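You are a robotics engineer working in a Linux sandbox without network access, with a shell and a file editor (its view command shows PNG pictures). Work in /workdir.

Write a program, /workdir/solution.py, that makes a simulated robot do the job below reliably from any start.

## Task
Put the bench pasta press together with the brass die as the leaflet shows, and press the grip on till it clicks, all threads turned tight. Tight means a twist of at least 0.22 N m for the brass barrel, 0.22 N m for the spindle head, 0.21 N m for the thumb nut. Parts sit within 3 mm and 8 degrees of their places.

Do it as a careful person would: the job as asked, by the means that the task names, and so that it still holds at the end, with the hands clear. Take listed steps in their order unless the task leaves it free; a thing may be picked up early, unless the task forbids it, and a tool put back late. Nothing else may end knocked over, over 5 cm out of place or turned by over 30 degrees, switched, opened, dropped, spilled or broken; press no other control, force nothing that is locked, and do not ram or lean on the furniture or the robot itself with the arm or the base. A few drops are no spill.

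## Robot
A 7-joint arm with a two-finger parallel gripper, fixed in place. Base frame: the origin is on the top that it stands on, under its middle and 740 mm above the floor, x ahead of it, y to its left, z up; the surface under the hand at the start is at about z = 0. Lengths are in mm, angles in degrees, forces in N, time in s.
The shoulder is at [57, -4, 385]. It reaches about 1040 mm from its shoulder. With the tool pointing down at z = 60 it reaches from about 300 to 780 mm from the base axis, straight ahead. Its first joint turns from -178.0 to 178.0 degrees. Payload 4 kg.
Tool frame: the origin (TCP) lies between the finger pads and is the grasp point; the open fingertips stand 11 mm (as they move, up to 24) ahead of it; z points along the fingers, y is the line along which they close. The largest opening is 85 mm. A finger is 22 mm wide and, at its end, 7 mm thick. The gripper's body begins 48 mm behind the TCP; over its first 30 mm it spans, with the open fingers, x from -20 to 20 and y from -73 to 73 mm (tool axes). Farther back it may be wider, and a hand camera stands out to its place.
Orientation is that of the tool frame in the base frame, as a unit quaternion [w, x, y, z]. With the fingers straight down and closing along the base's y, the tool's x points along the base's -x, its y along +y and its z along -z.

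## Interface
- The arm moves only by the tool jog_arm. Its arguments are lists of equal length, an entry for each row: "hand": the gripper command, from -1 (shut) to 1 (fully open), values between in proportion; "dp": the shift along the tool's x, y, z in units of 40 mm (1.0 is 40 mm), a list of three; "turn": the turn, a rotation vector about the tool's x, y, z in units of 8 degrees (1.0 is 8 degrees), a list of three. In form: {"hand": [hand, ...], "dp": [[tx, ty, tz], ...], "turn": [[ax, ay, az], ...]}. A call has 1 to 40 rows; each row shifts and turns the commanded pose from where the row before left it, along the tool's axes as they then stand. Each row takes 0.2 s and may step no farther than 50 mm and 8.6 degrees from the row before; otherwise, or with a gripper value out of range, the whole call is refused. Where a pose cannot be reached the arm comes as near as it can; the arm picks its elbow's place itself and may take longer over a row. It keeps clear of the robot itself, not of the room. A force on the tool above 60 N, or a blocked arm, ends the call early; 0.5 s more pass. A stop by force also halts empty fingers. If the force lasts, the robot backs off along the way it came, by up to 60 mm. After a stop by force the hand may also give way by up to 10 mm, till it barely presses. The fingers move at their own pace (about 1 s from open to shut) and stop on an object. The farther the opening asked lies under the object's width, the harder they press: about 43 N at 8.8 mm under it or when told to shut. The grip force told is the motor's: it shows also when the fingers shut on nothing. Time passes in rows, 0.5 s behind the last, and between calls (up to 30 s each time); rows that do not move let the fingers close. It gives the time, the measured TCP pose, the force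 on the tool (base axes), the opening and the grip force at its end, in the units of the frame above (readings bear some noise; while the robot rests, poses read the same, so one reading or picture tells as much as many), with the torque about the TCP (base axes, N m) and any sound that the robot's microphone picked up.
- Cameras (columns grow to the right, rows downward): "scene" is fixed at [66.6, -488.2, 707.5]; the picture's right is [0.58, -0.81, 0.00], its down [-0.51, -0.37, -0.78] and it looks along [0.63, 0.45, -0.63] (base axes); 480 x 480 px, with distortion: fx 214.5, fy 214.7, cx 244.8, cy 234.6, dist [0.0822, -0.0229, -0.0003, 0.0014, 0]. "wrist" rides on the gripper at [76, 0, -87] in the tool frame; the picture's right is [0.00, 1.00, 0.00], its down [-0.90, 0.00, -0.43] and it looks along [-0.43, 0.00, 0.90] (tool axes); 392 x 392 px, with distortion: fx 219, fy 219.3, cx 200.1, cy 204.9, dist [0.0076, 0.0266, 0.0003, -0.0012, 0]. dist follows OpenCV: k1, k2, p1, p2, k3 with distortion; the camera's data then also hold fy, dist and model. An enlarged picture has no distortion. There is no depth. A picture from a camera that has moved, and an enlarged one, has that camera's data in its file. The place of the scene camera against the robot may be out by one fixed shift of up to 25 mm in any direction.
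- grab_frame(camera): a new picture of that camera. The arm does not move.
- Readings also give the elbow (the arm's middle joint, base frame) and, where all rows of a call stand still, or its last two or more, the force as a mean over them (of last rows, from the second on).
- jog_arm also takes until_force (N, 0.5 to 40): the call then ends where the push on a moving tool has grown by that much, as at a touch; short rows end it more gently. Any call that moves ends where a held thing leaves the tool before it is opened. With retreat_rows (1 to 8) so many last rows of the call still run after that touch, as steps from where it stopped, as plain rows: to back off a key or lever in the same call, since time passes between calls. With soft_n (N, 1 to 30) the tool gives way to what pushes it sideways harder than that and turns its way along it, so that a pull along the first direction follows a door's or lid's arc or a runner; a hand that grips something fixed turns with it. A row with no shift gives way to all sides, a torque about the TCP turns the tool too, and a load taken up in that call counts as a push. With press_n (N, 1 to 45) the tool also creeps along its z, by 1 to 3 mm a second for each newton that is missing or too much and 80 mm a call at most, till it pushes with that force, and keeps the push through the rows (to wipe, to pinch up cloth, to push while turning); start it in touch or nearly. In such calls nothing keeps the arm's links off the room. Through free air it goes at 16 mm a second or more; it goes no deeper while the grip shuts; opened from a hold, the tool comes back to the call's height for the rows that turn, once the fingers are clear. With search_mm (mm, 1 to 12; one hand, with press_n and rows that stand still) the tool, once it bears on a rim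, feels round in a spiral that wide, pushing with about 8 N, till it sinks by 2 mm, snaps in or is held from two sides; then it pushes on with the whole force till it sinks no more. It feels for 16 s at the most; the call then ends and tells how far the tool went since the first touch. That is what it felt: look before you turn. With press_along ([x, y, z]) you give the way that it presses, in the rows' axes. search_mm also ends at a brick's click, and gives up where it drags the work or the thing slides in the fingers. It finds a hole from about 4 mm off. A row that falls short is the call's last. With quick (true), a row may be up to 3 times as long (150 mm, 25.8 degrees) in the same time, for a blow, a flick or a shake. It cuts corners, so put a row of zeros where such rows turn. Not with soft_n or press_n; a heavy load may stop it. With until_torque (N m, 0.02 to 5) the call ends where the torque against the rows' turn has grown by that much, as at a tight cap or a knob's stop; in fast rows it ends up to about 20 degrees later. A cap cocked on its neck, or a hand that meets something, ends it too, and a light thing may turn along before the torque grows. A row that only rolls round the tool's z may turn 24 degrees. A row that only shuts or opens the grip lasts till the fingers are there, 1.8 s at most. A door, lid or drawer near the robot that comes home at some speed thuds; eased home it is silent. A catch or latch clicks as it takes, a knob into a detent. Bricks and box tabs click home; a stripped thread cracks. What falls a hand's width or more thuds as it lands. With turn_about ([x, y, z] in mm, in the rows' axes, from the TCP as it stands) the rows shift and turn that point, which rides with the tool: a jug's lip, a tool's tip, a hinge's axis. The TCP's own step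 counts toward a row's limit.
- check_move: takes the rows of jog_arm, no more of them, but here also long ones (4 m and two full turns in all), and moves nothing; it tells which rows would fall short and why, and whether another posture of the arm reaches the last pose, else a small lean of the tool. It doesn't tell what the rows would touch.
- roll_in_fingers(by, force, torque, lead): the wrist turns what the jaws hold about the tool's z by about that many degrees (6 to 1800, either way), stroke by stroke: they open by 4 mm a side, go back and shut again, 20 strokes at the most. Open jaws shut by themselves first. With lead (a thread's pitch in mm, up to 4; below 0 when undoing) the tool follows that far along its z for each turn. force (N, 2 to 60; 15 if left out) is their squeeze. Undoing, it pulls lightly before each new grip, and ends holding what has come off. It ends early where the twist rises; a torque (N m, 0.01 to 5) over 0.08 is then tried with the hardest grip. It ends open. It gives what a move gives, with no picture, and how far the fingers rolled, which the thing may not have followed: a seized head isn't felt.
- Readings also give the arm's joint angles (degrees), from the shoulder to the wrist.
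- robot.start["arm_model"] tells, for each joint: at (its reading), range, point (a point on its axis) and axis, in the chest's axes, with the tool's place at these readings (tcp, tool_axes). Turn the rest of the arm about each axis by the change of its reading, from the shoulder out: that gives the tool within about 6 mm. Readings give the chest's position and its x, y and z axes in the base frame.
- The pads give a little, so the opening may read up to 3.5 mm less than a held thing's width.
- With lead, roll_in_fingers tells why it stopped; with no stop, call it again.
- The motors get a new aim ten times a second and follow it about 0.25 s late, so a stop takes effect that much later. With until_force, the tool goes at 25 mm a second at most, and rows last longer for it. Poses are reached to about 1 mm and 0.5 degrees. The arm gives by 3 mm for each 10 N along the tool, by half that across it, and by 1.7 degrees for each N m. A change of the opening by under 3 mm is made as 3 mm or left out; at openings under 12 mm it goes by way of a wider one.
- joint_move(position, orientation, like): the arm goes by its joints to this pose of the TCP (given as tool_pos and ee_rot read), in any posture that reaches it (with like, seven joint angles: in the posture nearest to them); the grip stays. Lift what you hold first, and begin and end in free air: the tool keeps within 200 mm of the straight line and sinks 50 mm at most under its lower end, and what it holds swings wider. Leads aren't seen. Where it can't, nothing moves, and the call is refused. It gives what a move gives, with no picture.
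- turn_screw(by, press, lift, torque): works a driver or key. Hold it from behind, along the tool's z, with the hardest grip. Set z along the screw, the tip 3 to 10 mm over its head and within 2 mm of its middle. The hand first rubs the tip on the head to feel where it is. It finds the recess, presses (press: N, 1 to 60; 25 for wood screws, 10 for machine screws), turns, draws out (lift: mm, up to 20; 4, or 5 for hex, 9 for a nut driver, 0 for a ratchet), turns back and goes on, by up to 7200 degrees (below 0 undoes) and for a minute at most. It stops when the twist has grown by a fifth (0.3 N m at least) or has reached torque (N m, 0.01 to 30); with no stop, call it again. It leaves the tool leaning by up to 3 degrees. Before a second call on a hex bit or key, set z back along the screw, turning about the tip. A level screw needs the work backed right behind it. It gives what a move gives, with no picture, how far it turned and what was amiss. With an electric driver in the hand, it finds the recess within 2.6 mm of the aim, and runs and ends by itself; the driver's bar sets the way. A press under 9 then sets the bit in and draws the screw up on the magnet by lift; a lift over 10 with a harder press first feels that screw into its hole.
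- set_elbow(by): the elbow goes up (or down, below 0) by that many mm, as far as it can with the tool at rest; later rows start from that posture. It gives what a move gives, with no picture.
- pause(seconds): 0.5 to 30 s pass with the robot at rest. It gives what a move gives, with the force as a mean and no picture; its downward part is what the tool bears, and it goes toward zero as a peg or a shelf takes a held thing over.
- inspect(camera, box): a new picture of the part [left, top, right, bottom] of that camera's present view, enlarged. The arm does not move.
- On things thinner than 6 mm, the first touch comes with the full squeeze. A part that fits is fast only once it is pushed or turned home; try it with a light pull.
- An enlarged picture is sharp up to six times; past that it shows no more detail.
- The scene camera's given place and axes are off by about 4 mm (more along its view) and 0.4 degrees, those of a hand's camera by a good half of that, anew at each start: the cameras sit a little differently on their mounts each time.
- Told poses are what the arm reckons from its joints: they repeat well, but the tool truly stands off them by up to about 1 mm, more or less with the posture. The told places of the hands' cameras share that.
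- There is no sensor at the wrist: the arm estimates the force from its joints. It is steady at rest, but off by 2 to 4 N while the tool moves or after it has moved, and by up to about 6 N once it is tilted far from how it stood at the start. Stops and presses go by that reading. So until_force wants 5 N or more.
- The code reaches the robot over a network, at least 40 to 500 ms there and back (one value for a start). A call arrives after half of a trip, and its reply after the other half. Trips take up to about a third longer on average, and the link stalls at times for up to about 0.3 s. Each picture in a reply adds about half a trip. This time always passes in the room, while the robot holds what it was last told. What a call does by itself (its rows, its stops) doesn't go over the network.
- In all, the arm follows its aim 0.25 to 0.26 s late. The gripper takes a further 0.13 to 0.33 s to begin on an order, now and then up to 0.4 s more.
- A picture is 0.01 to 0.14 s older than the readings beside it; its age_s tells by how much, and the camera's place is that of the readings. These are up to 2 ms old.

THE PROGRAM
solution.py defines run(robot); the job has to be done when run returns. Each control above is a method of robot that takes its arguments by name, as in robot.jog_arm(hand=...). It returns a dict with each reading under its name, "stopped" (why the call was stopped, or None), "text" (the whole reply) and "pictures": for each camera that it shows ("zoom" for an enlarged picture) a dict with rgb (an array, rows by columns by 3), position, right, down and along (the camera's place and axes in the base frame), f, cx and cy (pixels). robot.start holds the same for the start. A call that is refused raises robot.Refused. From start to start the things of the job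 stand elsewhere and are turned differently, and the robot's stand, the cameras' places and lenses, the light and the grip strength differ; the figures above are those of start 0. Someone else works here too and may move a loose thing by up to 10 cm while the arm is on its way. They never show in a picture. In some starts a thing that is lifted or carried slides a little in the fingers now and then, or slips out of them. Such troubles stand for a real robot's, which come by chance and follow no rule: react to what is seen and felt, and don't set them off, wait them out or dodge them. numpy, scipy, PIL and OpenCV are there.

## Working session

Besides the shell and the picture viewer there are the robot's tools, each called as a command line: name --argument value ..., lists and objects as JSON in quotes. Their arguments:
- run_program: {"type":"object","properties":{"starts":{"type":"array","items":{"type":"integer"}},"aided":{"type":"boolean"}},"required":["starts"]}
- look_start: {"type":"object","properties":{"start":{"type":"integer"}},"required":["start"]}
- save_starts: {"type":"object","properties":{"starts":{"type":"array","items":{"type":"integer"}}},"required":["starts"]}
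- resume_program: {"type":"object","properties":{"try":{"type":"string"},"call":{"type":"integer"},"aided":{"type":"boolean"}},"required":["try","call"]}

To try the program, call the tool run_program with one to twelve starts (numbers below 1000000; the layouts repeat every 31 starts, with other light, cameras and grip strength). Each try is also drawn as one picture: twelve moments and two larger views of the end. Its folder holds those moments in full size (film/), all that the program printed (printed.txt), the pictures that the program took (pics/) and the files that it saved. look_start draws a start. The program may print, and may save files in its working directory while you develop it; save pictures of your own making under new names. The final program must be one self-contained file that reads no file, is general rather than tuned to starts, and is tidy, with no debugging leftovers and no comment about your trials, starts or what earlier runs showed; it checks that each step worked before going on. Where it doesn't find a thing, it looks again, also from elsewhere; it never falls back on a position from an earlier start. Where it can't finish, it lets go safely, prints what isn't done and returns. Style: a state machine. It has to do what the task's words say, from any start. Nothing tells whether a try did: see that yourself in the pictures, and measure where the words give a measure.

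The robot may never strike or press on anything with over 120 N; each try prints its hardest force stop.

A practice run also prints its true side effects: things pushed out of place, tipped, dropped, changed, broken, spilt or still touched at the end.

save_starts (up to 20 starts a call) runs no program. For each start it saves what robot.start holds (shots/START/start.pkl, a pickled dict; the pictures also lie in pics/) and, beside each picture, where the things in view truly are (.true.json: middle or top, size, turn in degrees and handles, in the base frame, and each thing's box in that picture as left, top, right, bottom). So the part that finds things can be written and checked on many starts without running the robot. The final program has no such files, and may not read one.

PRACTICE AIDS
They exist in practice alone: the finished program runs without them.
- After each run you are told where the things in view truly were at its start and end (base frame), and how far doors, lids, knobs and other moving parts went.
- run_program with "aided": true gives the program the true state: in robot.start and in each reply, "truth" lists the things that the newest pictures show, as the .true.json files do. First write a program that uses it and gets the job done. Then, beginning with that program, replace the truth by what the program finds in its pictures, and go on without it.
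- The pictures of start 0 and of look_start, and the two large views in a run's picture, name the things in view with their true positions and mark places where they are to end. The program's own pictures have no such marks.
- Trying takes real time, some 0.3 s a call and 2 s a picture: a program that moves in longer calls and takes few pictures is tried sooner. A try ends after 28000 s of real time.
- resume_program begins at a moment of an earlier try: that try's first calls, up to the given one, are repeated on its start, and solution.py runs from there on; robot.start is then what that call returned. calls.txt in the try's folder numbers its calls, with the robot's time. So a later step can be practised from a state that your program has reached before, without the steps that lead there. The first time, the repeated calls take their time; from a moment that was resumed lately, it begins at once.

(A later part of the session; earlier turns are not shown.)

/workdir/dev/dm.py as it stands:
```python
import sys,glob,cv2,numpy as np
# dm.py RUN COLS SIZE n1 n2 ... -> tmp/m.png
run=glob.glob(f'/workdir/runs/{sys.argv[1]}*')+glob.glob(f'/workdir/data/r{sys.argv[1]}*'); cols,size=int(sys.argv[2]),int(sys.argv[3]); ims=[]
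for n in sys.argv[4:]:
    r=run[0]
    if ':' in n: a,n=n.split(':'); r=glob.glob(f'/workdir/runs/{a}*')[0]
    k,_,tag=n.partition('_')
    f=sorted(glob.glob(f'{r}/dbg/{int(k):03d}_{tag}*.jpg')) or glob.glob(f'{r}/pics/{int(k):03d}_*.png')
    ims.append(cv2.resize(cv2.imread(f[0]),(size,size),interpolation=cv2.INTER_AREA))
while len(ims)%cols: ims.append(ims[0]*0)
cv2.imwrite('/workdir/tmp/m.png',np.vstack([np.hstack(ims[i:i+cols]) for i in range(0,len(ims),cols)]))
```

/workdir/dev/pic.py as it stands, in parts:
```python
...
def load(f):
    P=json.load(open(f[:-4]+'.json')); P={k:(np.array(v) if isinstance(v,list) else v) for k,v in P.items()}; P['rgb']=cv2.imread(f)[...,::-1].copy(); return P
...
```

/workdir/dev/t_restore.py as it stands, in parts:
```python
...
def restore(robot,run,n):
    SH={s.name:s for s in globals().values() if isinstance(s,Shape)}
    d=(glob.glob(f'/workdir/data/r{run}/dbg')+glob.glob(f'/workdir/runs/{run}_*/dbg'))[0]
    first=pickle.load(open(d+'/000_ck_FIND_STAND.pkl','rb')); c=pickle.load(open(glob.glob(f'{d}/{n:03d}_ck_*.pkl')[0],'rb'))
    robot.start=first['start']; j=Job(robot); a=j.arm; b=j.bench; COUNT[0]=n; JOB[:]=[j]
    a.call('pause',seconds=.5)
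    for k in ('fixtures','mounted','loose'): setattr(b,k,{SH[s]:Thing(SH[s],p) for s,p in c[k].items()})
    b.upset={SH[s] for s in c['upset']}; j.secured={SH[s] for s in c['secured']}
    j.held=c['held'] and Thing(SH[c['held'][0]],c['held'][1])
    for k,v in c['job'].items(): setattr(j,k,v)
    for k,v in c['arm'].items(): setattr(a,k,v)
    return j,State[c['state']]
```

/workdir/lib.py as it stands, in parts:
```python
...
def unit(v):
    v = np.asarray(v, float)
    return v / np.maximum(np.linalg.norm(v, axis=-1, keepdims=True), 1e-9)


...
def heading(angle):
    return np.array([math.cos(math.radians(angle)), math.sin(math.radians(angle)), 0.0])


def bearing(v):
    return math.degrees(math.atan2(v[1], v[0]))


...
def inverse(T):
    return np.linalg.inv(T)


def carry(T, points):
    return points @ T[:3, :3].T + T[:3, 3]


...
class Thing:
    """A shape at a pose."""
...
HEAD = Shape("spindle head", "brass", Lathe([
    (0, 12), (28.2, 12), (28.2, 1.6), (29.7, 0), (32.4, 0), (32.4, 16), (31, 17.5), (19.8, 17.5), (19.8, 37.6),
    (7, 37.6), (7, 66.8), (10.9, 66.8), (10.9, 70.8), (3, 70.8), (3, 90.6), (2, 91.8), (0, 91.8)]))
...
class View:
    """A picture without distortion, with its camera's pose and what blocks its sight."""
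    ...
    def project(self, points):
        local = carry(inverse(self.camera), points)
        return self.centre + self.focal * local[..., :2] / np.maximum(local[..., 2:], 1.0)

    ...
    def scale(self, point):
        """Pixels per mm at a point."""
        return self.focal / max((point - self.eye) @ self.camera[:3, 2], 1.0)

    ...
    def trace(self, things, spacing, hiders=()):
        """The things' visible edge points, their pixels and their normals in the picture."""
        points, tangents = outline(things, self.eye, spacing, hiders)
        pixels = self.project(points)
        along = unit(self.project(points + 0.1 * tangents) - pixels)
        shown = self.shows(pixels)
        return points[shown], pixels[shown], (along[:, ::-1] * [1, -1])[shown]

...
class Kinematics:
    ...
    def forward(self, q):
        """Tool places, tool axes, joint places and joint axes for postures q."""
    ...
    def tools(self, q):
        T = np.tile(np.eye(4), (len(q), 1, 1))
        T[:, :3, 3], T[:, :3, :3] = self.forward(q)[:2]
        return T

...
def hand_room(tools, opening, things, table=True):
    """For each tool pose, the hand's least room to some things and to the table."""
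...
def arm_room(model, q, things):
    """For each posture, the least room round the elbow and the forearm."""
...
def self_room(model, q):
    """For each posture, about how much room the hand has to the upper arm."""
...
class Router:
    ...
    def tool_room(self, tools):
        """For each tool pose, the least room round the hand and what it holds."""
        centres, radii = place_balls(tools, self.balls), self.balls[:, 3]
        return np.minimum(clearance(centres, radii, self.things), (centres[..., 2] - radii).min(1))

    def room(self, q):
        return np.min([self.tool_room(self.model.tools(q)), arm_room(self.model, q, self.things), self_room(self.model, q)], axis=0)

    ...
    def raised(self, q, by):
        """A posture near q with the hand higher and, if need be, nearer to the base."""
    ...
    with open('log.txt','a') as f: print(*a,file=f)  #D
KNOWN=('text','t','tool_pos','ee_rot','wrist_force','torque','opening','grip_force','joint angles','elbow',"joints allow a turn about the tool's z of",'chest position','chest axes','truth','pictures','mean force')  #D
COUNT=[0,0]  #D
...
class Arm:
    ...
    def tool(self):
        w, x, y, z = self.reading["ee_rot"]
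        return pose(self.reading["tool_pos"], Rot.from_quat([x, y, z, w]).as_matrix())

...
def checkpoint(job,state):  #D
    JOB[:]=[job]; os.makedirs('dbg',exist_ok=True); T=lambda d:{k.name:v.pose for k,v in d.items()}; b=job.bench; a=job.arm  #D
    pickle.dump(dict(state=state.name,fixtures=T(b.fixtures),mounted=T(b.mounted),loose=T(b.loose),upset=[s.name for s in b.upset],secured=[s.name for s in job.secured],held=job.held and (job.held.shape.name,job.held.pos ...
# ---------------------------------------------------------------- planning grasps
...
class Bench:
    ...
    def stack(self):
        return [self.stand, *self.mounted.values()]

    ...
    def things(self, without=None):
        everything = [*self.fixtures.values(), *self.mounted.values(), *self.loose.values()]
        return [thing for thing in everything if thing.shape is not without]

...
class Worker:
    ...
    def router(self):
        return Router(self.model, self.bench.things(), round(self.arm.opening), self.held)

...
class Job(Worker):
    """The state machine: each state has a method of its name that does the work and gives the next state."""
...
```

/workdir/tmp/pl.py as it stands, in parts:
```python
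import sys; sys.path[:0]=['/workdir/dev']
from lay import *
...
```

```bash
cd /workdir; for s in 34 39 40 37 41; do echo "== $s"; grep -v '^>>' runs/032_start$s/log.txt | grep -B5 -A6 -m1 SETBACK | cut -c1-200; done; for s in 33 42; do echo "== $s"; grep  -B2 'left the tool' runs/032_start$s/log.txt | cut -c1-130; grep -A12 "has left" runs/032_start$s/log.txt | grep '^refine' | cut -c1-200; grep '^refine\|^plan\|SETBACK' runs/032_start$s/log.txt | uniq -f2 | cut -c1-110 | head -40; done
```

```text
== 34
===== TAKE 1 t 130.9 call 64
plan MOUNT 4.0 w 54.8 open 76.8 lean 3 pitch 100 [14.6 -0.  43.4] 1.2
confirm 68 brass barrel score 0.7 len 918 [ 0.1 -0.2 -0.7] [0. 0. 0.] 0.7
held 74 brass barrel score 0.72 len 0 [0.58, 0.72, 0.43, 0.72] 4 [2.1 8.4] [534.6 134.8  90.6]
===== MOUNT 1 t 148.7 call 74
SETBACK the brass barrel can't be set down as it is held
===== RECOVER 1 t 148.7 call 74
===== MOUNT 1 t 154.1 call 76
SETBACK the brass barrel can't be set down as it is held
===== RECOVER 1 t 154.1 call 76
===== MOUNT 1 t 156.8 call 77
SETBACK the brass barrel can't be set down as it is held
== 39
refine 62 brass barrel score 0.56 len 1631 [372.3 226.9  33.1] 97
===== TAKE 1 t 116.4 call 62
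plan MOUNT 3.1 w 54.8 open 76.8 lean 47 pitch 50 [ 6.  0. 99.] 1.9
confirm 66 brass barrel score 0.8 len 1076 [-0.9 -0.5 -0.1] [-2.  -0.2  0. ] 0.82
held 72 brass barrel score 0.22 len 0 [0.09, 0.21, 0.16, 0.22] 29 [9.3 9.3] [323.9 210.2  78.4]
SETBACK the brass barrel doesn't show in the fingers
===== RECOVER 1 t 133.2 call 72
===== MOUNT 1 t 138.2 call 73
held 77 brass barrel score 0.77 len 0 [0.44, 0.48, 0.46, 0.55] 29 [ 8.9 30. ] [410.5 266.4 128.3]
stack 77 brass die score 0.61 len 448 [-1.   0.8 -0. ]
off 40.8 30.0
held 79 brass barrel score 0.76 len 0 [0.76, 0.76, 0.48, 0.76] 4 [1.  0.6] [389.8 300.7 124.6]
== 40
stack 380 crank arm score 0.83 len 169 [-0.9 -0.1 -0.5]
off 0.9 0.6
depth 15.046464476768563
depth after search 11.376562952184315
held 384 wooden grip score 0.88 len 0 [0.88, 0.79, 0.87, 0.77] 4 [4.5 6.6] [477.5 294.9 272.5]
SETBACK the wooden grip did not go on
===== RECOVER 6 t 1248.1 call 385
===== MOUNT 6 t 1253.0 call 387
held 389 wooden grip score 0.82 len 0 [0.82, 0.82, 0.82, 0.74] 4 [0.4 1.3] [479.7 297.3 284.6]
stack 389 crank arm score 0.84 len 174 [-0.9  0.2 -0.5]
off 2.7 1.2
depth 16.822335396988933
== 37
refine 134 piston score 0.64 len 1085 [144.5 317.9  21. ] 0
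refine 136 piston score 0.64 len 1085 [144.5 317.9  21. ] 0
===== TAKE 2 t 401.0 call 136
plan MOUNT 2.7 w 18 open 40.0 lean 10 pitch 10 [ 0.7  2.7 56. ] 1.7
confirm 139 piston score 0.9 len 536 [ 0.  -0.8 -0.7] [ 0.1 -0.5  0. ] 0.9
SETBACK the fingers did not get hold of the piston
===== RECOVER 2 t 418.4 call 144
===== LOCATE 2 t 421.3 call 145
spot 148 [ 77.7 384.5  15. ] ('piston', array([ 76.7, 384. ,  21. ]), 0.89, 279)
spot 149 [ 73.8 231.2  15. ] ('blue die', array([ 70.6, 209.8,   9. ]), 0.74, 62)
spot 150 [279.9 323.5  15. ] None
rest? [([78.0, 398.0], 0.1, 390), ([72.0, 369.0], 0.16, 429), ([89.0, 382.0], 0.05, 348)]
== 41
refine 34 brass die score 0.78 len 818 [ 37.9 371.2   9. ] 0
refine 36 brass die score 0.78 len 818 [ 37.9 371.2   9. ] 0
===== TAKE 0 t 82.5 call 36
plan MOUNT 2.1 w 53 open 75.0 lean 0 pitch 0 [ 0.   0.  25.7] 1.4
confirm 39 brass die score 0.89 len 413 [-0.5  0.1  0.5] [-0.4 -0.1  0. ] 0.91
SETBACK the fingers did not get hold of the brass die
===== RECOVER 0 t 97.8 call 44
===== LOCATE 0 t 100.5 call 45
REFUSED 45 joint_move it found no way there; nothing moved [71, 48, -32, 121, 58, 28, -13] [93, 24, 0, 121, 0, 34, -3] [ 38. 357. 204.] [37.3, 370.5, 80.8]
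REFUSED 46 joint_move it found no way there; nothing moved [82, 36, -16, 121, 30, 31, -9] [93, 24, 0, 121, 0, 34, -3] [ 38. 357. 204.] [65.0, 351.8, 136.4]
REFUSED 47 joint_move it found no way there; nothing moved [87, 30, -9, 121, 16, 33, -7] [93, 24, 0, 121, 0, 34, -3] [ 38. 357. 204.] [57.5, 350.8, 168.8]
REFUSED 48 joint_move it found no way there; nothing moved [85, 24, -11, 120, 8, 35, -12] [93, 24, 0, 121, 0, 34, -3] [ 38. 357. 204.] [38.1, 356.5, 204.7]
== 33
>> 78 jog_arm {} 3 140.3 [510.1, 310.8, 42.0] [1.3, -0.2, 0.8] -0.22 54.1 [68, 74, 18, 76, 36, 55, 64] {}
>> 79 jog_arm {} 1 141.2 [509.7, 310.3, 51.3] [0.7, -1.0, -4.9] -0.1 54.1 [68, 72, 18, 77, 36, 56, 65] {}
>> 80 jog_arm {} 5 142.8 [529.7, 329.4, 105.2] [0.4, -0.2, 0.2] 0.01 42.9 [67, 68, 18, 72, 34, 61, 71] {'stopped': 'stopped in row
--
>> 115 jog_arm {} 3 201.3 [499.5, 320.2, 39.5] [-2.2, 1.0, -0.7] -0.24 54.4 [65, 72, 19, 71, 21, 58, 75] {}
>> 116 jog_arm {} 1 202.2 [500.0, 320.1, 48.5] [-0.2, -0.2, -5.1] -0.01 54.4 [65, 71, 19, 71, 22, 58, 75] {}
>> 117 jog_arm {} 5 203.7 [500.1, 320.2, 110.3] [1.5, -0.4, 0.6] -0.13 42.9 [65, 64, 19, 73, 23, 62, 77] {'stopped': 'stopped in r
--
held 249 spindle head score 0.51 len 0 [0.51, 0.51, 0.51, 0.51] 4 [1.3 0.5] [475.7 148.5 105.1]
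===== MOUNT 3 t 507.6 call 249
>> 250 joint_move {} 0 510.6 [478.2, 106.6, 379.9] [-0.6, -0.9, -0.9] -0.36 27.5 [-52, 45, -52, 97, -28, 68, 114] {'stopped': 'the
SETBACK the arm was stopped on its way: the held thing left the tool; the commanded pose is now the measured one
--
>> 279 jog_arm {} 3 562.6 [447.0, 72.5, 28.2] [-1.0, -1.5, 1.1] -0.36 38.7 [-37, 80, -21, 88, -28, 59, 152] {}
>> 280 jog_arm {} 1 563.4 [446.8, 72.5, 37.4] [-0.6, 0.5, -4.6] -0.33 38.7 [-37, 79, -22, 89, -28, 59, 152] {}
>> 281 jog_arm {} 6 565.0 [447.1, 72.9, 95.1] [-1.2, -1.0, 0.3] -0.18 27.5 [-38, 71, -22, 93, -29, 61, 150] {'stopped': 'stopped i
--
===== MOUNT 3 t 620.8 call 313
>> 314 joint_move {} 0 622.6 [470.7, 73.9, 207.9] [-0.6, -0.2, -4.2] -0.24 39.0 [-31, 60, -20, 86, -29, 80, 142] {}
>> 315 joint_move {} 0 624.1 [451.7, 94.5, 205.1] [-1.0, 2.1, -0.3] -0.17 27.2 [-28, 58, -21, 88, -27, 77, 143] {'stopped': 'the h
SETBACK the arm was stopped on its way: the held thing left the tool; the commanded pose is now the measured one
refine 42 brass die score 0.69 len 831 [250.3 257.2   9. ] 0
plan MOUNT 1.9 w 53 open 75.0 lean 10 pitch 10 [ 1.1  1.8 25. ] 1.4
refine 70 brass barrel score 0.65 len 1478 [510.2 308.6  33.1] 97
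plan MOUNT 1.8 w 54.8 open 76.8 lean 49 pitch 50 [ 8.7  2.3 49.6] 0.9
SETBACK the brass barrel has left the fingers
refine 103 brass barrel score 0.54 len 1750 [500.9 317.6  33.1] 97
plan MOUNT 2.0 w 54.8 open 76.8 lean 40 pitch 60 [ 6.5  1.8 49.9] 0.9
SETBACK the brass barrel has left the fingers
refine 141 brass barrel score 0.61 len 1642 [512.4 323.8  33.1] 97
plan MOUNT 1.8 w 54.8 open 76.8 lean 37 pitch 60 [ 6.8  0.  49.9] 0.9
refine 210 piston score 0.53 len 1086 [ 87.2 347.   21. ] 0
plan MOUNT 2.8 w 18 open 40.0 lean 10 pitch 10 [ 2.4  1.4 56. ] 1.7
refine 237 spindle head score 0.52 len 1914 [477.8 106.1  19.3] 111
plan MOUNT 2.2 w 39 open 61.0 lean 61 pitch 50 [ 8.  -0.  42.4] 1.1
SETBACK the arm was stopped on its way: the held thing left the tool; the commanded pose is now the measured o
refine 271 spindle head score 0.57 len 1909 [446.8  71.6  19.3] 111
plan MOUNT 2.1 w 39 open 61.0 lean 61 pitch 50 [ 8.  -0.  42.4] 1.1
SETBACK the spindle head has left the fingers
refine 302 spindle head score 0.57 len 1905 [471.2  73.4  19.3] 111
plan MOUNT 2.0 w 39 open 61.0 lean 61 pitch 50 [ 8.  -0.  42.4] 1.1
SETBACK the arm was stopped on its way: the held thing left the tool; the commanded pose is now the measured o
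refine 336 spindle head score 0.56 len 1888 [480.8 -64.9  19.3] 111
plan MOUNT 2.2 w 39 open 61.0 lean 51 pitch 60 [ 9.1 -0.  40.9] 1.2
refine 407 crank arm score 0.85 len 1190 [643.  146.   25.1] 0
plan MOUNT 2.2 w 24 open 46.0 lean 15 pitch 15 [12.3  0.  26.2] 1.0
refine 433 thumb nut score 0.74 len 350 [674.3 281.1   9.5] 0
plan MOUNT 1.6 w 27.6 open 49.6 lean 0 pitch 0 [ 0.   0.  28.7] 1.3
refine 507 wooden grip score 0.81 len 435 [613.8 421.   12.8] 86
plan MOUNT 2.5 w 26.5 open 48.5 lean 6 pitch 80 [15.5 -0.  42.7] 1.1
== 42
===== MOUNT 0 t 105.3 call 46
>> 47 joint_move {} 0 107.7 [297.4, -184.8, 146.0] [-0.6, -0.7, -3.1] -0.01 52.6 [-62, 39, -36, 122, 34, 41, -28] {}
>> 48 joint_move {} 0 110.2 [259.0, -304.9, 173.0] [-0.4, -1.9, -0.3] 0.09 41.0 [-62, 34, -8, 110, 6, 46, -4] {'stopped': 'the hel
SETBACK the arm was stopped on its way: the held thing left the tool; the commanded pose is now the measured one
--
>> 75 jog_arm {} 3 164.7 [226.2, -232.4, 26.0] [-1.4, 0.7, 2.6] 0.31 52.9 [-27, 58, 1, 126, 62, 28, -5] {}
>> 76 jog_arm {} 1 165.9 [226.2, -232.6, 37.0] [-0.7, -0.3, -3.7] 0.08 52.9 [-28, 56, 0, 126, 61, 29, -4] {}
>> 77 jog_arm {} 5 167.7 [225.8, -232.0, 89.8] [-1.0, -1.1, 0.6] 0.0 41.0 [-31, 47, -5, 127, 54, 36, 4] {'stopped': 'stopped in ro
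--
>> 256 jog_arm {} 3 633.3 [112.5, -259.2, 38.9] [-0.2, -0.9, 2.1] 0.22 64.1 [-96, 62, -39, 121, 62, 50, 144] {}
>> 257 jog_arm {} 1 634.6 [112.1, -258.8, 49.2] [-1.1, -1.7, -4.7] -0.04 64.1 [-97, 61, -40, 121, 61, 51, 145] {}
>> 258 jog_arm {} 6 636.2 [111.3, -259.0, 95.6] [1.1, -1.3, -0.4] 0.09 53.3 [-99, 55, -45, 122, 54, 55, 149] {'stopped': 'stopped 
refine 35 brass die score 0.68 len 824 [ 296.  -183.8    9. ] 0
plan MOUNT 2.1 w 53 open 75.0 lean 10 pitch 10 [ 1.8 -1.1 25. ] 1.4
SETBACK the arm was stopped on its way: the held thing left the tool; the commanded pose is now the measured o
refine 66 brass die score 0.74 len 827 [ 221.9 -235.     9. ] 0
plan MOUNT 2.4 w 53 open 75.0 lean 30 pitch 30 [ 5.3  3.  26.1] 1.6
SETBACK the brass die has left the fingers
refine 97 brass die score 0.75 len 822 [ 221.3 -234.7    9. ] 0
plan MOUNT 2.3 w 53 open 75.0 lean 40 pitch 40 [ 6.8  3.9 24.8] 1.5
SETBACK the brass die has been moved
refine 113 brass die score 0.79 len 831 [ 188.5 -181.     9. ] 0
plan MOUNT 2.2 w 53 open 75.0 lean 20 pitch 20 [ 4.5 -2.6 24.8] 1.4
refine 142 brass barrel score 0.63 len 1628 [280.8 -78.2  33.1] 97
plan MOUNT 1.9 w 54.8 open 76.8 lean 49 pitch 50 [ 8.7  2.3 49.6] 0.9
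refine 219 piston score 0.65 len 1083 [ 386.5 -186.7   21. ] 0
plan MOUNT 2.6 w 18 open 40.0 lean 10 pitch 10 [ 2.4  1.4 56. ] 1.7
refine 247 spindle head score 0.65 len 2078 [ 137.2 -282.8   19.3] 111
plan MOUNT 3.4 w 64.8 open 85.0 lean 21 pitch 90 [ 5.4 -0.   6. ] 1.3
SETBACK the spindle head has left the fingers
refine 282 spindle head score 0.59 len 1613 [ 181.2 -284.    19.3] 111
plan MOUNT 4.0 w 64.8 open 85.0 lean 11 pitch 100 [ 0.4 -0.   5.9] 1.3
refine 365 crank arm score 0.79 len 1097 [  70.8 -408.2   14. ] 0
plan MOUNT 1.6 w 24 open 46.0 lean 0 pitch 0 [18.   0.  26.9] 1.2
refine 392 thumb nut score 0.53 len 350 [ 220.5 -424.7    9.5] 0
plan MOUNT 1.8 w 27.6 open 49.6 lean 20 pitch 20 [-3.9 -1.  28. ] 1.3
refine 507 wooden grip score 0.85 len 505 [ 319.4 -538.9   12.8] 86
plan MOUNT 2.1 w 26.5 open 48.5 lean 16 pitch 70 [14.8 -0.  45.4] 1.1
```

```bash
cd /workdir; grep -A40 'MOUNT 6' runs/032_start40/log.txt | head -48 | cut -c1-260; python dev/dm.py 032_start40 4 392 380_held 380_stack 384_held 389_stack 032_start39:72_held 032_start39:77_held 032_start34:74_held 032_start34:68_confirm
```

```text
===== MOUNT 6 t 1211.5 call 373
>> 374 joint_move {} 0 1214.7 [761.6, 266.7, 291.1] [-0.5, 1.1, -0.6] -0.16 26.2 [15, 68, -1, 12, -13, 90, 126] {}
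>> 375 joint_move {} 0 1218.7 [577.1, 301.2, 274.2] [-1.1, 0.3, -0.3] -0.16 26.2 [49, 59, 11, 46, 22, 92, 89] {}
>> 376 joint_move {} 0 1221.6 [464.9, 310.8, 436.5] [1.1, 1.7, -1.9] -0.8 26.2 [82, 48, 22, 80, 57, 94, 53] {}
>> 377 joint_move {} 0 1223.1 [464.6, 310.5, 326.3] [0.6, 1.3, 0.2] -0.76 26.2 [81, 58, 20, 82, 54, 88, 42] {}
held 378 wooden grip score 0.74 len 0 [0.74, 0.71, 0.68, 0.74] 4 [2.7 7.8] [482.4 293.6 282.5]
stack 378 crank arm score 0.78 len 175 [-0.2  0.1 -0.6]
off 7.0 7.8
>> 379 jog_arm {'until_force': 12} 2 1225.0 [465.5, 311.6, 331.5] [0.4, -0.5, -0.1] -0.58 26.2 [79, 53, 18, 83, 52, 86, 46] {}
held 380 wooden grip score 0.78 len 0 [0.78, 0.66, 0.7, 0.64] 4 [1.5 0.5] [477.  299.4 284.6]
stack 380 crank arm score 0.83 len 169 [-0.9 -0.1 -0.5]
off 0.9 0.6
>> 381 jog_arm {'until_force': 10} 2 1226.9 [466.0, 310.7, 323.9] [1.0, 1.8, -0.3] -0.71 26.2 [79, 54, 18, 83, 52, 85, 45] {}
>> 382 jog_arm {'until_force': 8} 10 1228.9 [466.2, 310.7, 318.3] [0.6, 1.7, 1.7] -0.7 26.2 [79, 54, 18, 83, 52, 85, 44] {'stopped': 'stopped in row 6: the force on the tool changed by as much as was asked; the commanded pose now lies on the ro'}
depth 15.046464476768563
>> 383 jog_arm {'press_n': 11, 'search_mm': 3} 4 1246.3 [463.7, 312.3, 314.5] [-1.5, 1.8, 9.4] -0.76 26.2 [78, 56, 16, 81, 51, 87, 44] {'the tool went since the first touch': '[-2.1, 1.7, -3.6]'}
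depth after search 11.376562952184315
held 384 wooden grip score 0.88 len 0 [0.88, 0.79, 0.87, 0.77] 4 [4.5 6.6] [477.5 294.9 272.5]
>> 385 jog_arm {} 2 1248.1 [464.8, 311.9, 322.1] [1.1, 1.3, -0.7] -0.7 26.2 [78, 54, 17, 82, 52, 87, 44] {}
SETBACK the wooden grip did not go on
===== RECOVER 6 t 1248.1 call 385
>> 386 pause {'seconds': 2} 0 1251.1 [464.8, 312.2, 322.5] [0.9, 1.5, -0.9] -0.7 26.2 [78, 54, 17, 82, 52, 87, 44] {}
>> 387 jog_arm {} 5 1253.0 [464.2, 312.0, 382.6] [0.0, 1.7, -0.7] -0.75 26.2 [78, 49, 17, 80, 53, 90, 50] {}
===== MOUNT 6 t 1253.0 call 387
>> 388 joint_move {} 0 1254.9 [466.0, 310.4, 328.5] [0.3, 1.5, -0.5] -0.58 26.2 [68, 49, 0, 83, 59, 91, 38] {}
held 389 wooden grip score 0.82 len 0 [0.82, 0.82, 0.82, 0.74] 4 [0.4 1.3] [479.7 297.3 284.6]
stack 389 crank arm score 0.84 len 174 [-0.9  0.2 -0.5]
off 2.7 1.2
>> 390 jog_arm {'until_force': 10} 2 1256.8 [465.0, 310.8, 321.0] [0.8, 1.9, 0.0] -0.71 26.2 [68, 49, 0, 84, 58, 90, 37] {}
>> 391 jog_arm {'until_force': 8} 10 1258.7 [464.9, 311.1, 317.4] [0.7, 1.4, 1.0] -0.65 26.2 [68, 50, 0, 84, 58, 89, 37] {'stopped': 'stopped in row 5: the force on the tool changed by as much as was asked; the commanded pose now lies on the ro'}
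depth 16.822335396988933
>> 392 jog_arm {'press_n': 11, 'search_mm': 3} 4 1272.5 [467.1, 308.7, 297.8] [0.1, 1.7, 3.2] -0.59 26.2 [68, 52, 0, 86, 60, 87, 34] {'stopped': 'stopped in row 4: it sank and bears again, or is held from two sides; the commanded pose is now the measured o', '
depth after search -2.4574956708484024
held 393 wooden grip score 0.86 len 0 [0.86, 0.83, 0.76, 0.83] 4 [2.  2.6] [479.3 297.6 255.5]
>> 394 jog_arm {} 3 1275.1 [467.2, 308.6, 297.0] [0.4, 2.0, 0.2] -0.73 48.6 [68, 52, 0, 86, 60, 87, 34] {}
>> 395 jog_arm {} 3 1276.4 [429.6, 343.3, 317.3] [-0.2, 0.6, 0.4] -0.48 48.6 [73, 52, -1, 81, 57, 93, 36] {}
===== CHECK 7 t 1276.4 call 395
>> 396 joint_move {} 0 1278.0 [429.7, 342.9, 367.6] [0.9, -0.3, 0.7] -0.53 48.6 [72, 47, -1, 79, 57, 97, 41] {}
>> 397 joint_move {} 0 1281.6 [479.0, 298.4, 419.8] [0.0, 0.2, -0.8] -0.24 48.6 [48, 24, -3, 79, 27, 75, 93] {}
>> 398 joint_move {} 0 1283.0 [479.1, 297.9, 369.6] [-1.2, 0.1, 1.1] -0.21 48.6 [50, 26, 0, 86, 27, 67, 90] {}
check 399 wooden grip score 0.77 len 181 [ 0.5 -0.5 -1.7] 0.3 0.0
===== PRESS 7 t 1283.0 call 399
>> 400 jog_arm {} 3 1285.8 [479.2, 297.9, 370.0] [-1.2, 0.1, 1.0] -0.21 0.0 [50, 26, 0, 86, 27, 67, 90] {}
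>> 401 joint_move {} 0 1287.3 [478.8, 297.3, 420.0] [0.7, -0.1, -0.2] -0.38 0.0 [49, 24, -1, 79, 26, 74, 93] {}
>> 402 joint_move {} 0 1289.7 [479.5, 298.0, 363.0] [-0.9, -0.3, 0.5] -0.09 0.0 [36, 30, 1, 74, -1, 76, 85] {}
stack 403 wooden grip score 0.86 len 157 [ 0.2 -0.1 -0.4]
>> 404 jog_arm {} 2 1291.5 [479.0, 298.2, 340.7] [-0.5, 0.2, 0.4] -0.01 0.0 [36, 31, 1, 77, 0, 72, 85] {}
>> 405 jog_arm {'until_force': 6} 9 1293.9 [479.1, 298.7, 331.4] [-0.9, 0.2, 0.9] -0.04 0.0 [36, 31, 0, 78, 0, 71, 85] {'stopped': 'stopped in row 8: the force on the tool changed by as much as was asked; the commanded pose now lies on the ro'}
```

View /workdir/tmp/m.png

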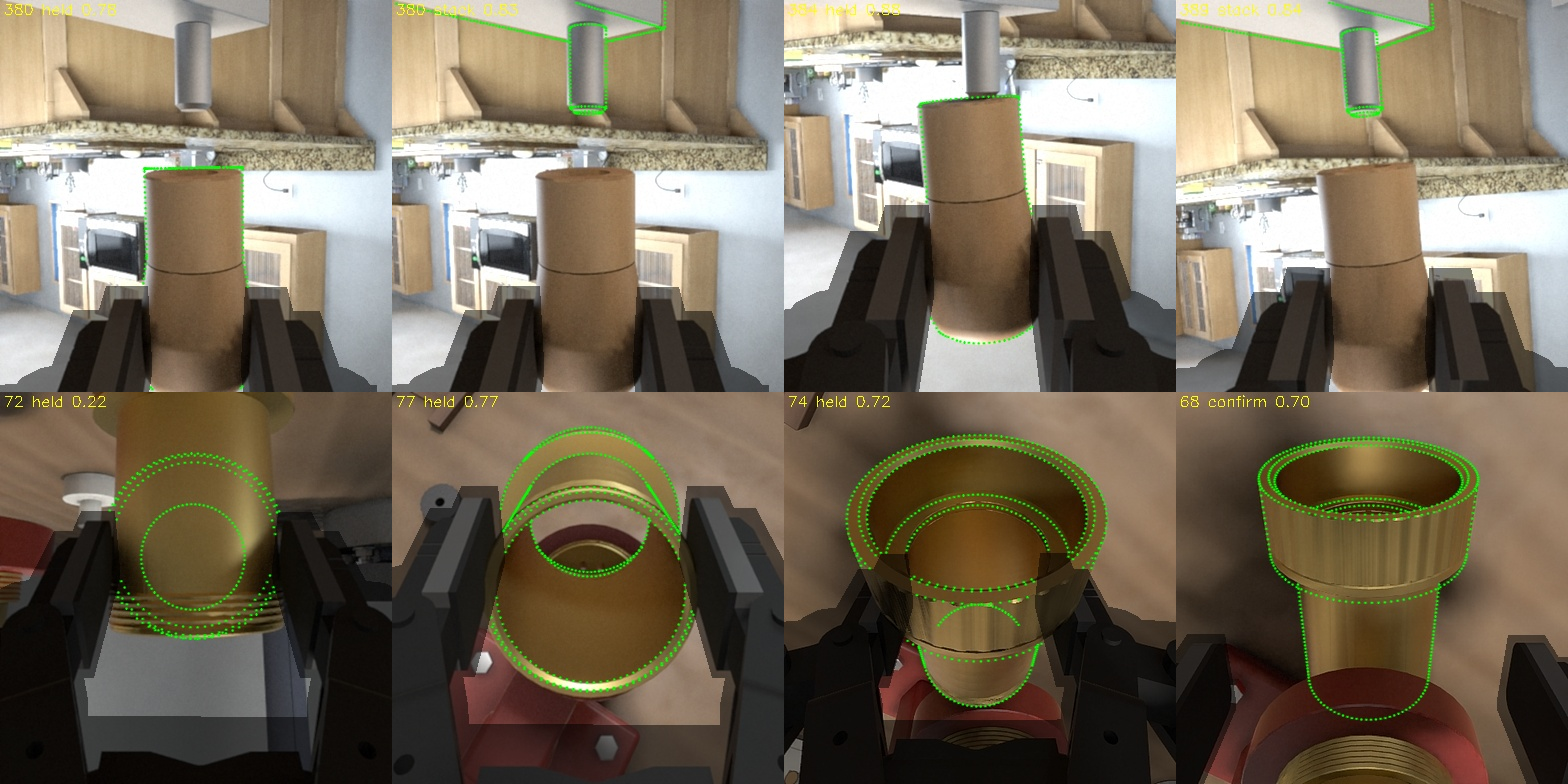

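```bash
cd /workdir; cat > dev/off.py <<'E'
import sys,glob,pickle,time; sys.path[:0]=['/workdir','/workdir/dev']
import lib
from lib import *
lib.log=lambda *a:None
np.set_printoptions(precision=1,suppress=True,linewidth=200)
SH={s.name:s for s in vars(lib).values() if isinstance(s,Shape)}
def dbg(run): return (glob.glob(f'/workdir/data/b*/{run}/dbg')+glob.glob(f'/workdir/runs/{run}/dbg'))[0]
class Fake:
    Refused=RuntimeError
    def __init__(s,start): s.start=start
def ck(run,n,state='*'):
    d=dbg(run); first=pickle.load(open(d+'/000_ck_FIND_STAND.pkl','rb')); c=pickle.load(open(glob.glob(f'{d}/{n:03d}_ck_{state}.pkl')[0],'rb'))
    j=Job(Fake(first['start'])); a=j.arm; b=j.bench
    for k in ('fixtures','mounted','loose'): setattr(b,k,{SH[s]:Thing(SH[s],p) for s,p in c[k].items()})
    b.upset={SH[s] for s in c['upset']}; j.secured={SH[s] for s in c['secured']}
    j.held=c['held'] and Thing(SH[c['held'][0]],c['held'][1])
    for k,v in c['job'].items(): setattr(j,k,v)
    for k,v in c['arm'].items(): setattr(a,k,v)
    setq(j,c['joints'],a.asked_opening if not j.held else j.held_width); return j
def setq(j,q,opening=None):
    a=j.arm; T=j.model.tools(np.array([q],float))[0]; x,y,z,w=Rot.from_matrix(T[:3,:3]).as_quat()
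    a.reading=dict(a.reading); a.reading.update({'joint angles':list(q),'tool_pos':list(T[:3,3]),'ee_rot':[w,x,y,z]}); a.aim=T
    if opening is not None: a.reading['opening']=opening
def shot(f):
    d=pickle.load(open(f,'rb')); rgb=cv2.imdecode(d['png'],1); v=View(rgb,d['focal'],d['centre'],d['camera']); v.blocked=np.unpackbits(d['blocked'])[:rgb.shape[0]*rgb.shape[1]].reshape(rgb.shape[:2]).copy()
    v.tool=d['tool']; v.opening=d['opening']; d['view']=v
    for k in ('things','world'): d[k]=[Thing(SH[s],p) for s,p in d[k]]
    if d['held']: d['width']=d['held'][2]; d['held']=Thing(SH[d['held'][0]],d['held'][1])
    return d
def draw(v,things,s=1,sp=5,text=None,hiders=()):
    im=(255*(v.rgb[...,::-1]/255.)**.8).astype('u1'); im[v.blocked>0]//=2
    im=cv2.resize(im,None,fx=s,fy=s,interpolation=cv2.INTER_CUBIC)
    if things:
        _,px,_=v.trace(things,sp/v.scale(things[-1].middle),hiders)
        for p in ((px+.5)*s-.5): cv2.circle(im,tuple(np.round(p*8).astype(int).tolist()),6,(0,255,0),-1,cv2.LINE_AA,3)
    if text: cv2.putText(im,text,(3,14),0,.45,(0,255,255),1)
    return im
def sheet(ims,cols,f='/workdir/tmp/m.png'):
    ims=list(ims); ims+=[ims[0]*0]*(-len(ims)%cols); cv2.imwrite(f,np.vstack([np.hstack(ims[k:k+cols]) for k in range(0,len(ims),cols)]))
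E
cat > tmp/a.py <<'E'
import sys; sys.path.insert(0,'dev')
from off import *
j=ck('032_start31',233)
q=j.arm.joints; p,R,J,A=j.model.forward(q[None]); print(q,p,R[0]); print(J[0])
print('arm',arm_room(j.model,q[None],j.bench.things()),'hand',hand_room(j.arm.tool,85,j.bench.things()))
for t in j.bench.things(): print(t.shape.name,t.middle,arm_room(j.model,q[None],[t]),hand_room(j.arm.tool,85,[t],False))
b=np.array([-22,6,-2,115,-29,58,-85.]); qq=np.linspace(q,b,30); r=j.router(); print(r.room(qq)); print(hand_room(j.model.tools(qq),85,[j.bench.mounted[HEAD]],False)); print(j.model.forward(qq)[0][::3])
print()
j=ck('032_start36',143); r=j.router(); q=j.arm.joints; print(r.room(q[None]), r.tool_room(j.arm.tool[None]),arm_room(j.model,q[None],r.things),self_room(j.model,q[None]))
for by in (50,110,190,280):
    up=r.raised(q,by); print(by,up, up is not None and r.room(np.linspace(q,up,12)))
E
python tmp/a.py
```

```text
[ -69.2  100.1   -6.2  110.4  -59.9   94.8 -155.6] [[380.8 -28.1 171.8]] [[-0.3  0.7  0.6]
 [-0.3 -0.7  0.6]
 [ 0.9 -0.   0.4]]
[[  60.1    0.2  256.5]
 [  55.    -1.7  384.8]
 [ 122.7 -197.6  348. ]
 [ 202.2 -389.1  311.7]
 [ 190.4 -280.8  133.9]
 [ 181.4 -226.9   43.2]
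 [ 289.4 -119.5  112.7]]
arm [-11.8] hand [-10.1]
robot's mount [  0.   37.5 550. ] [-11.8] [30.]
stand [447.6  35.8  50. ] [-11.8] [30.]
walls [418.1   6.9 700. ] [-11.8] [30.]
leaflet [522.5 237.6 133.9] [-11.8] [30.]
crank rest [ 500.3 -196.8    6. ] [-11.8] [30.]
brass die [418.1   6.9 103. ] [-11.8] [30.]
brass barrel [418.1   6.9 138. ] [-11.8] [22.3]
piston [418.1   6.9 133. ] [-11.8] [30.]
spindle head [418.1   6.9 225.2] [-11.8] [26.3]
crank arm [ 701.4 -290.6   14. ] [-11.8] [30.]
wooden grip [ 664.3 -212.2   12.8] [-11.8] [30.]
thumb nut [ 520.6 -112.4    9.5] [-11.8] [30.]
blue die [163.7 134.3   9. ] [-11.8] [30.]
[-11.8   3.5  11.    5.2   0.6   3.3  -2.5  -1.1  -1.2  -3.8  -3.7  -1.6   1.9   6.5  12.8  11.3   7.4   2.9  -0.3   6.6   5.1  11.1  13.4  15.3  22.   27.3  30.   30.   30.   30. ]
[26.3 18.3 11.8  5.2  0.6  3.3 -2.5 -1.1 -1.2 -3.8 -3.7 -1.6  1.9  6.5 12.8 12.1  7.4  2.9 -0.3  6.6  5.1 11.1 13.4 15.3 22.  27.3 30.  30.  30.  30. ]
[[380.8 -28.1 171.8]
 [379.1 -13.9 184. ]
 [376.2  -2.4 194. ]
 [373.7   5.2 203.1]
 [373.    8.8 213. ]
 [375.2   9.  225.3]
 [380.9   6.9 241.9]
 [389.9   4.3 264.4]
 [401.1   2.7 294. ]
 [412.7   3.7 331.4]]

[16.5] [16.5] [30.] [183.6]
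50 [  9.3  39.4  -1.8 131.3 -75.   40.5 -14.1] [16.5 16.1 15.7 15.4 15.2 15.1 15.3 15.3 15.5 15.8 16.1 16.6]
110 [ 10.8  29.    0.2 129.8 -63.7  45.9 -29.8] [16.5 13.8 11.6 11.4 10.6 10.6 14.8 16.5 17.6 19.7 21.8 24.1]
190 [ 15.3  17.    5.7 125.  -52.9  56.4 -47.1] [16.5  8.1  5.7  2.9  4.4  5.8  5.9  7.7 21.1 30.  30.  30. ]
280 [ 21.    7.3  11.6 116.1 -45.2  68.8 -62.8] [16.5 -0.  -4.2 -7.4 -4.3  9.1 30.  30.  30.  30.  30.  30. ]
```

```bash
cd /workdir; cat > tmp/a.py <<'E'
import sys; sys.path.insert(0,'dev')
from off import *
import os
def strip(v,t,rad,zs):
    eye=carry(inverse(t.pose),v.eye); side=bearing(eye)
    pts=np.array([[heading(side+a)*rad(z)+Z*z for z in zs] for a in np.linspace(-25,25,14)])
    px=v.project(carry(t.pose,pts)).astype(np.float32)
    return cv2.remap(v.rgb[...,::-1].copy(),px,None,cv2.INTER_CUBIC)
spec={'brass barrel':(lambda z:35.8 if z<28 else 27.4,-4,100),'spindle head':(lambda z:32.4 if z<17 else 19.8 if z<37.6 else 7,-4,100),'wooden grip':(lambda z:np.interp(z,[0,20,36,47,52],[11,11.1,13.5,12.9,9]),-4,100)}
rows=[]
for name,(rad,a,b) in spec.items():
    zs=np.arange(a,b,1/14); n=0
    for f in sorted(glob.glob('data/b032/*/dbg/*_confirm.pkl')+glob.glob('data/b032/*/dbg/*_refine.pkl')):
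        d=shot(f); t=d['things'][0]; v=d['view']
        if t.shape.name!=name: continue
        el=abs(unit(v.eye-t.middle)@t.axis)
        if el<.3 and n<14: rows.append(strip(v,t,rad,zs)); n+=1
    ru=np.full((22,len(zs),3),255,np.uint8)
    for z in range(0,100,2):
        x=int((z-a)*14); cv2.line(ru,(x,0),(x,8 if z%10 else 21),(0,0,0),1)
        if z%10==0: cv2.putText(ru,str(z),(x+2,20),0,.4,(0,0,255),1)
    rows.append(ru)
cv2.imwrite('tmp/m.png',np.vstack(rows))
E
python tmp/a.py
```

```text
(no output)
```

View /workdir/tmp/m.png

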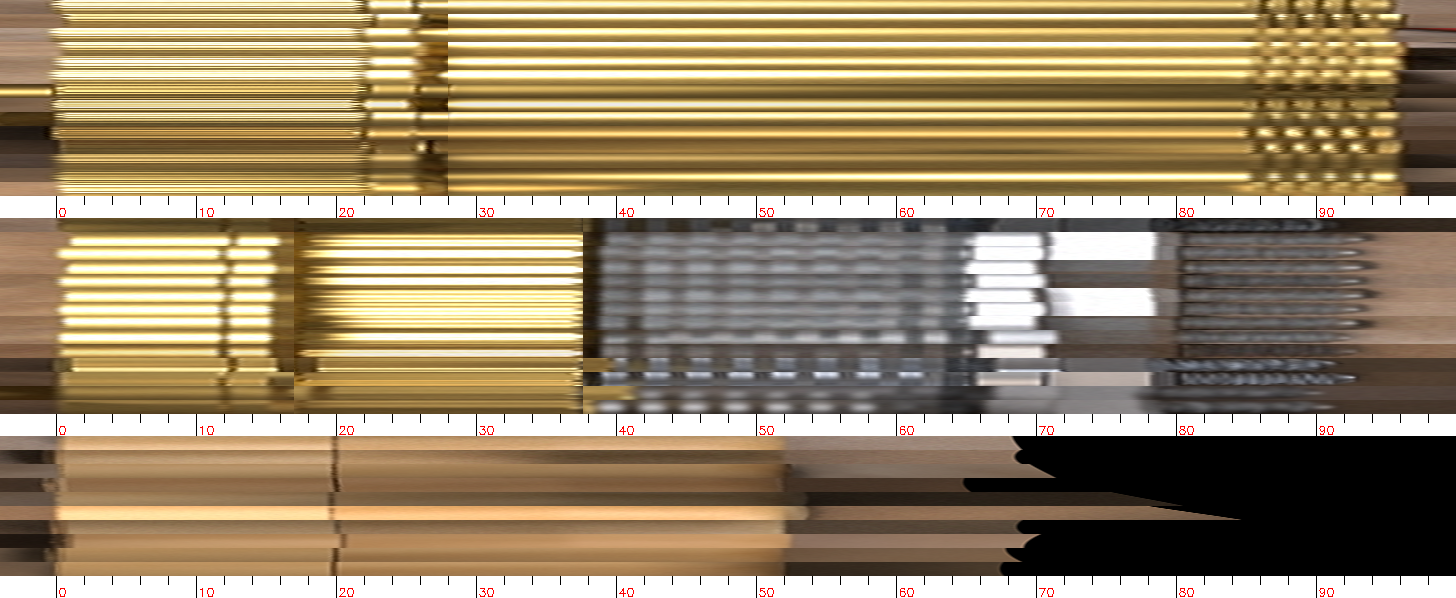

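```bash
cd /workdir; cat > tmp/a.py <<'E'
import sys; sys.path.insert(0,'dev')
from off import *
def ortho(v,t,xr,zr,res=7):
    eye=carry(inverse(t.pose),v.eye); side=bearing(eye); ex=heading(side+90)
    xs=np.arange(*xr,1/res); zs=np.arange(*zr,1/res)
    far=np.hypot(*eye[:2]); 
    # silhouette plane: tangent points
    r=np.abs(xs); g=np.arccos(np.clip(r/far,0,1)); ang=np.radians(side)+np.sign(xs)*g
    P=np.stack([np.broadcast_to(r*np.cos(ang),(len(zs),len(xs))),np.broadcast_to(r*np.sin(ang),(len(zs),len(xs))),np.broadcast_to(zs[:,None],(len(zs),len(xs)))],-1)
    im=cv2.remap(v.rgb[...,::-1].copy(),v.project(carry(t.pose,P)).astype(np.float32),None,cv2.INTER_CUBIC)
    for s in t.shape.solids:
        for sg in (1,-1): cv2.polylines(im,[np.round((s.profile*[sg,1]-[xr[0],zr[0]])*res*8).astype(np.int32)],True,(0,255,0),1,cv2.LINE_AA,3)
    return im[::-1]
ims=[]
for name,z0 in (('brass barrel',27),('spindle head',16)):
    c=[]
    for f in sorted(glob.glob('data/b032/*/dbg/*_confirm.pkl')+glob.glob('data/b032/*/dbg/*_refine.pkl')):
        d=shot(f); t=d['things'][0]; v=d['view']
        if t.shape.name==name: c.append((abs(unit(v.eye-carry(t.pose,Z*z0))@t.axis),f))
    for el,f in sorted(c)[:3]:
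        d=shot(f); ims.append(ortho(d['view'],d['things'][0],(-42,42),(-4,100),6)); print(el,f)
sheet(ims,3)
E
python tmp/a.py
```

```text
0.013745335307651627 data/b032/032_start37/dbg/062_refine.pkl
0.030962458890423088 data/b032/032_start42/dbg/142_refine.pkl
0.035506133510065235 data/b032/032_start33/dbg/070_refine.pkl
0.02790606320989146 data/b032/032_start42/dbg/284_refine.pkl
0.03797639743741482 data/b032/032_start38/dbg/164_refine.pkl
0.06978536847591585 data/b032/032_start40/dbg/178_refine.pkl
```

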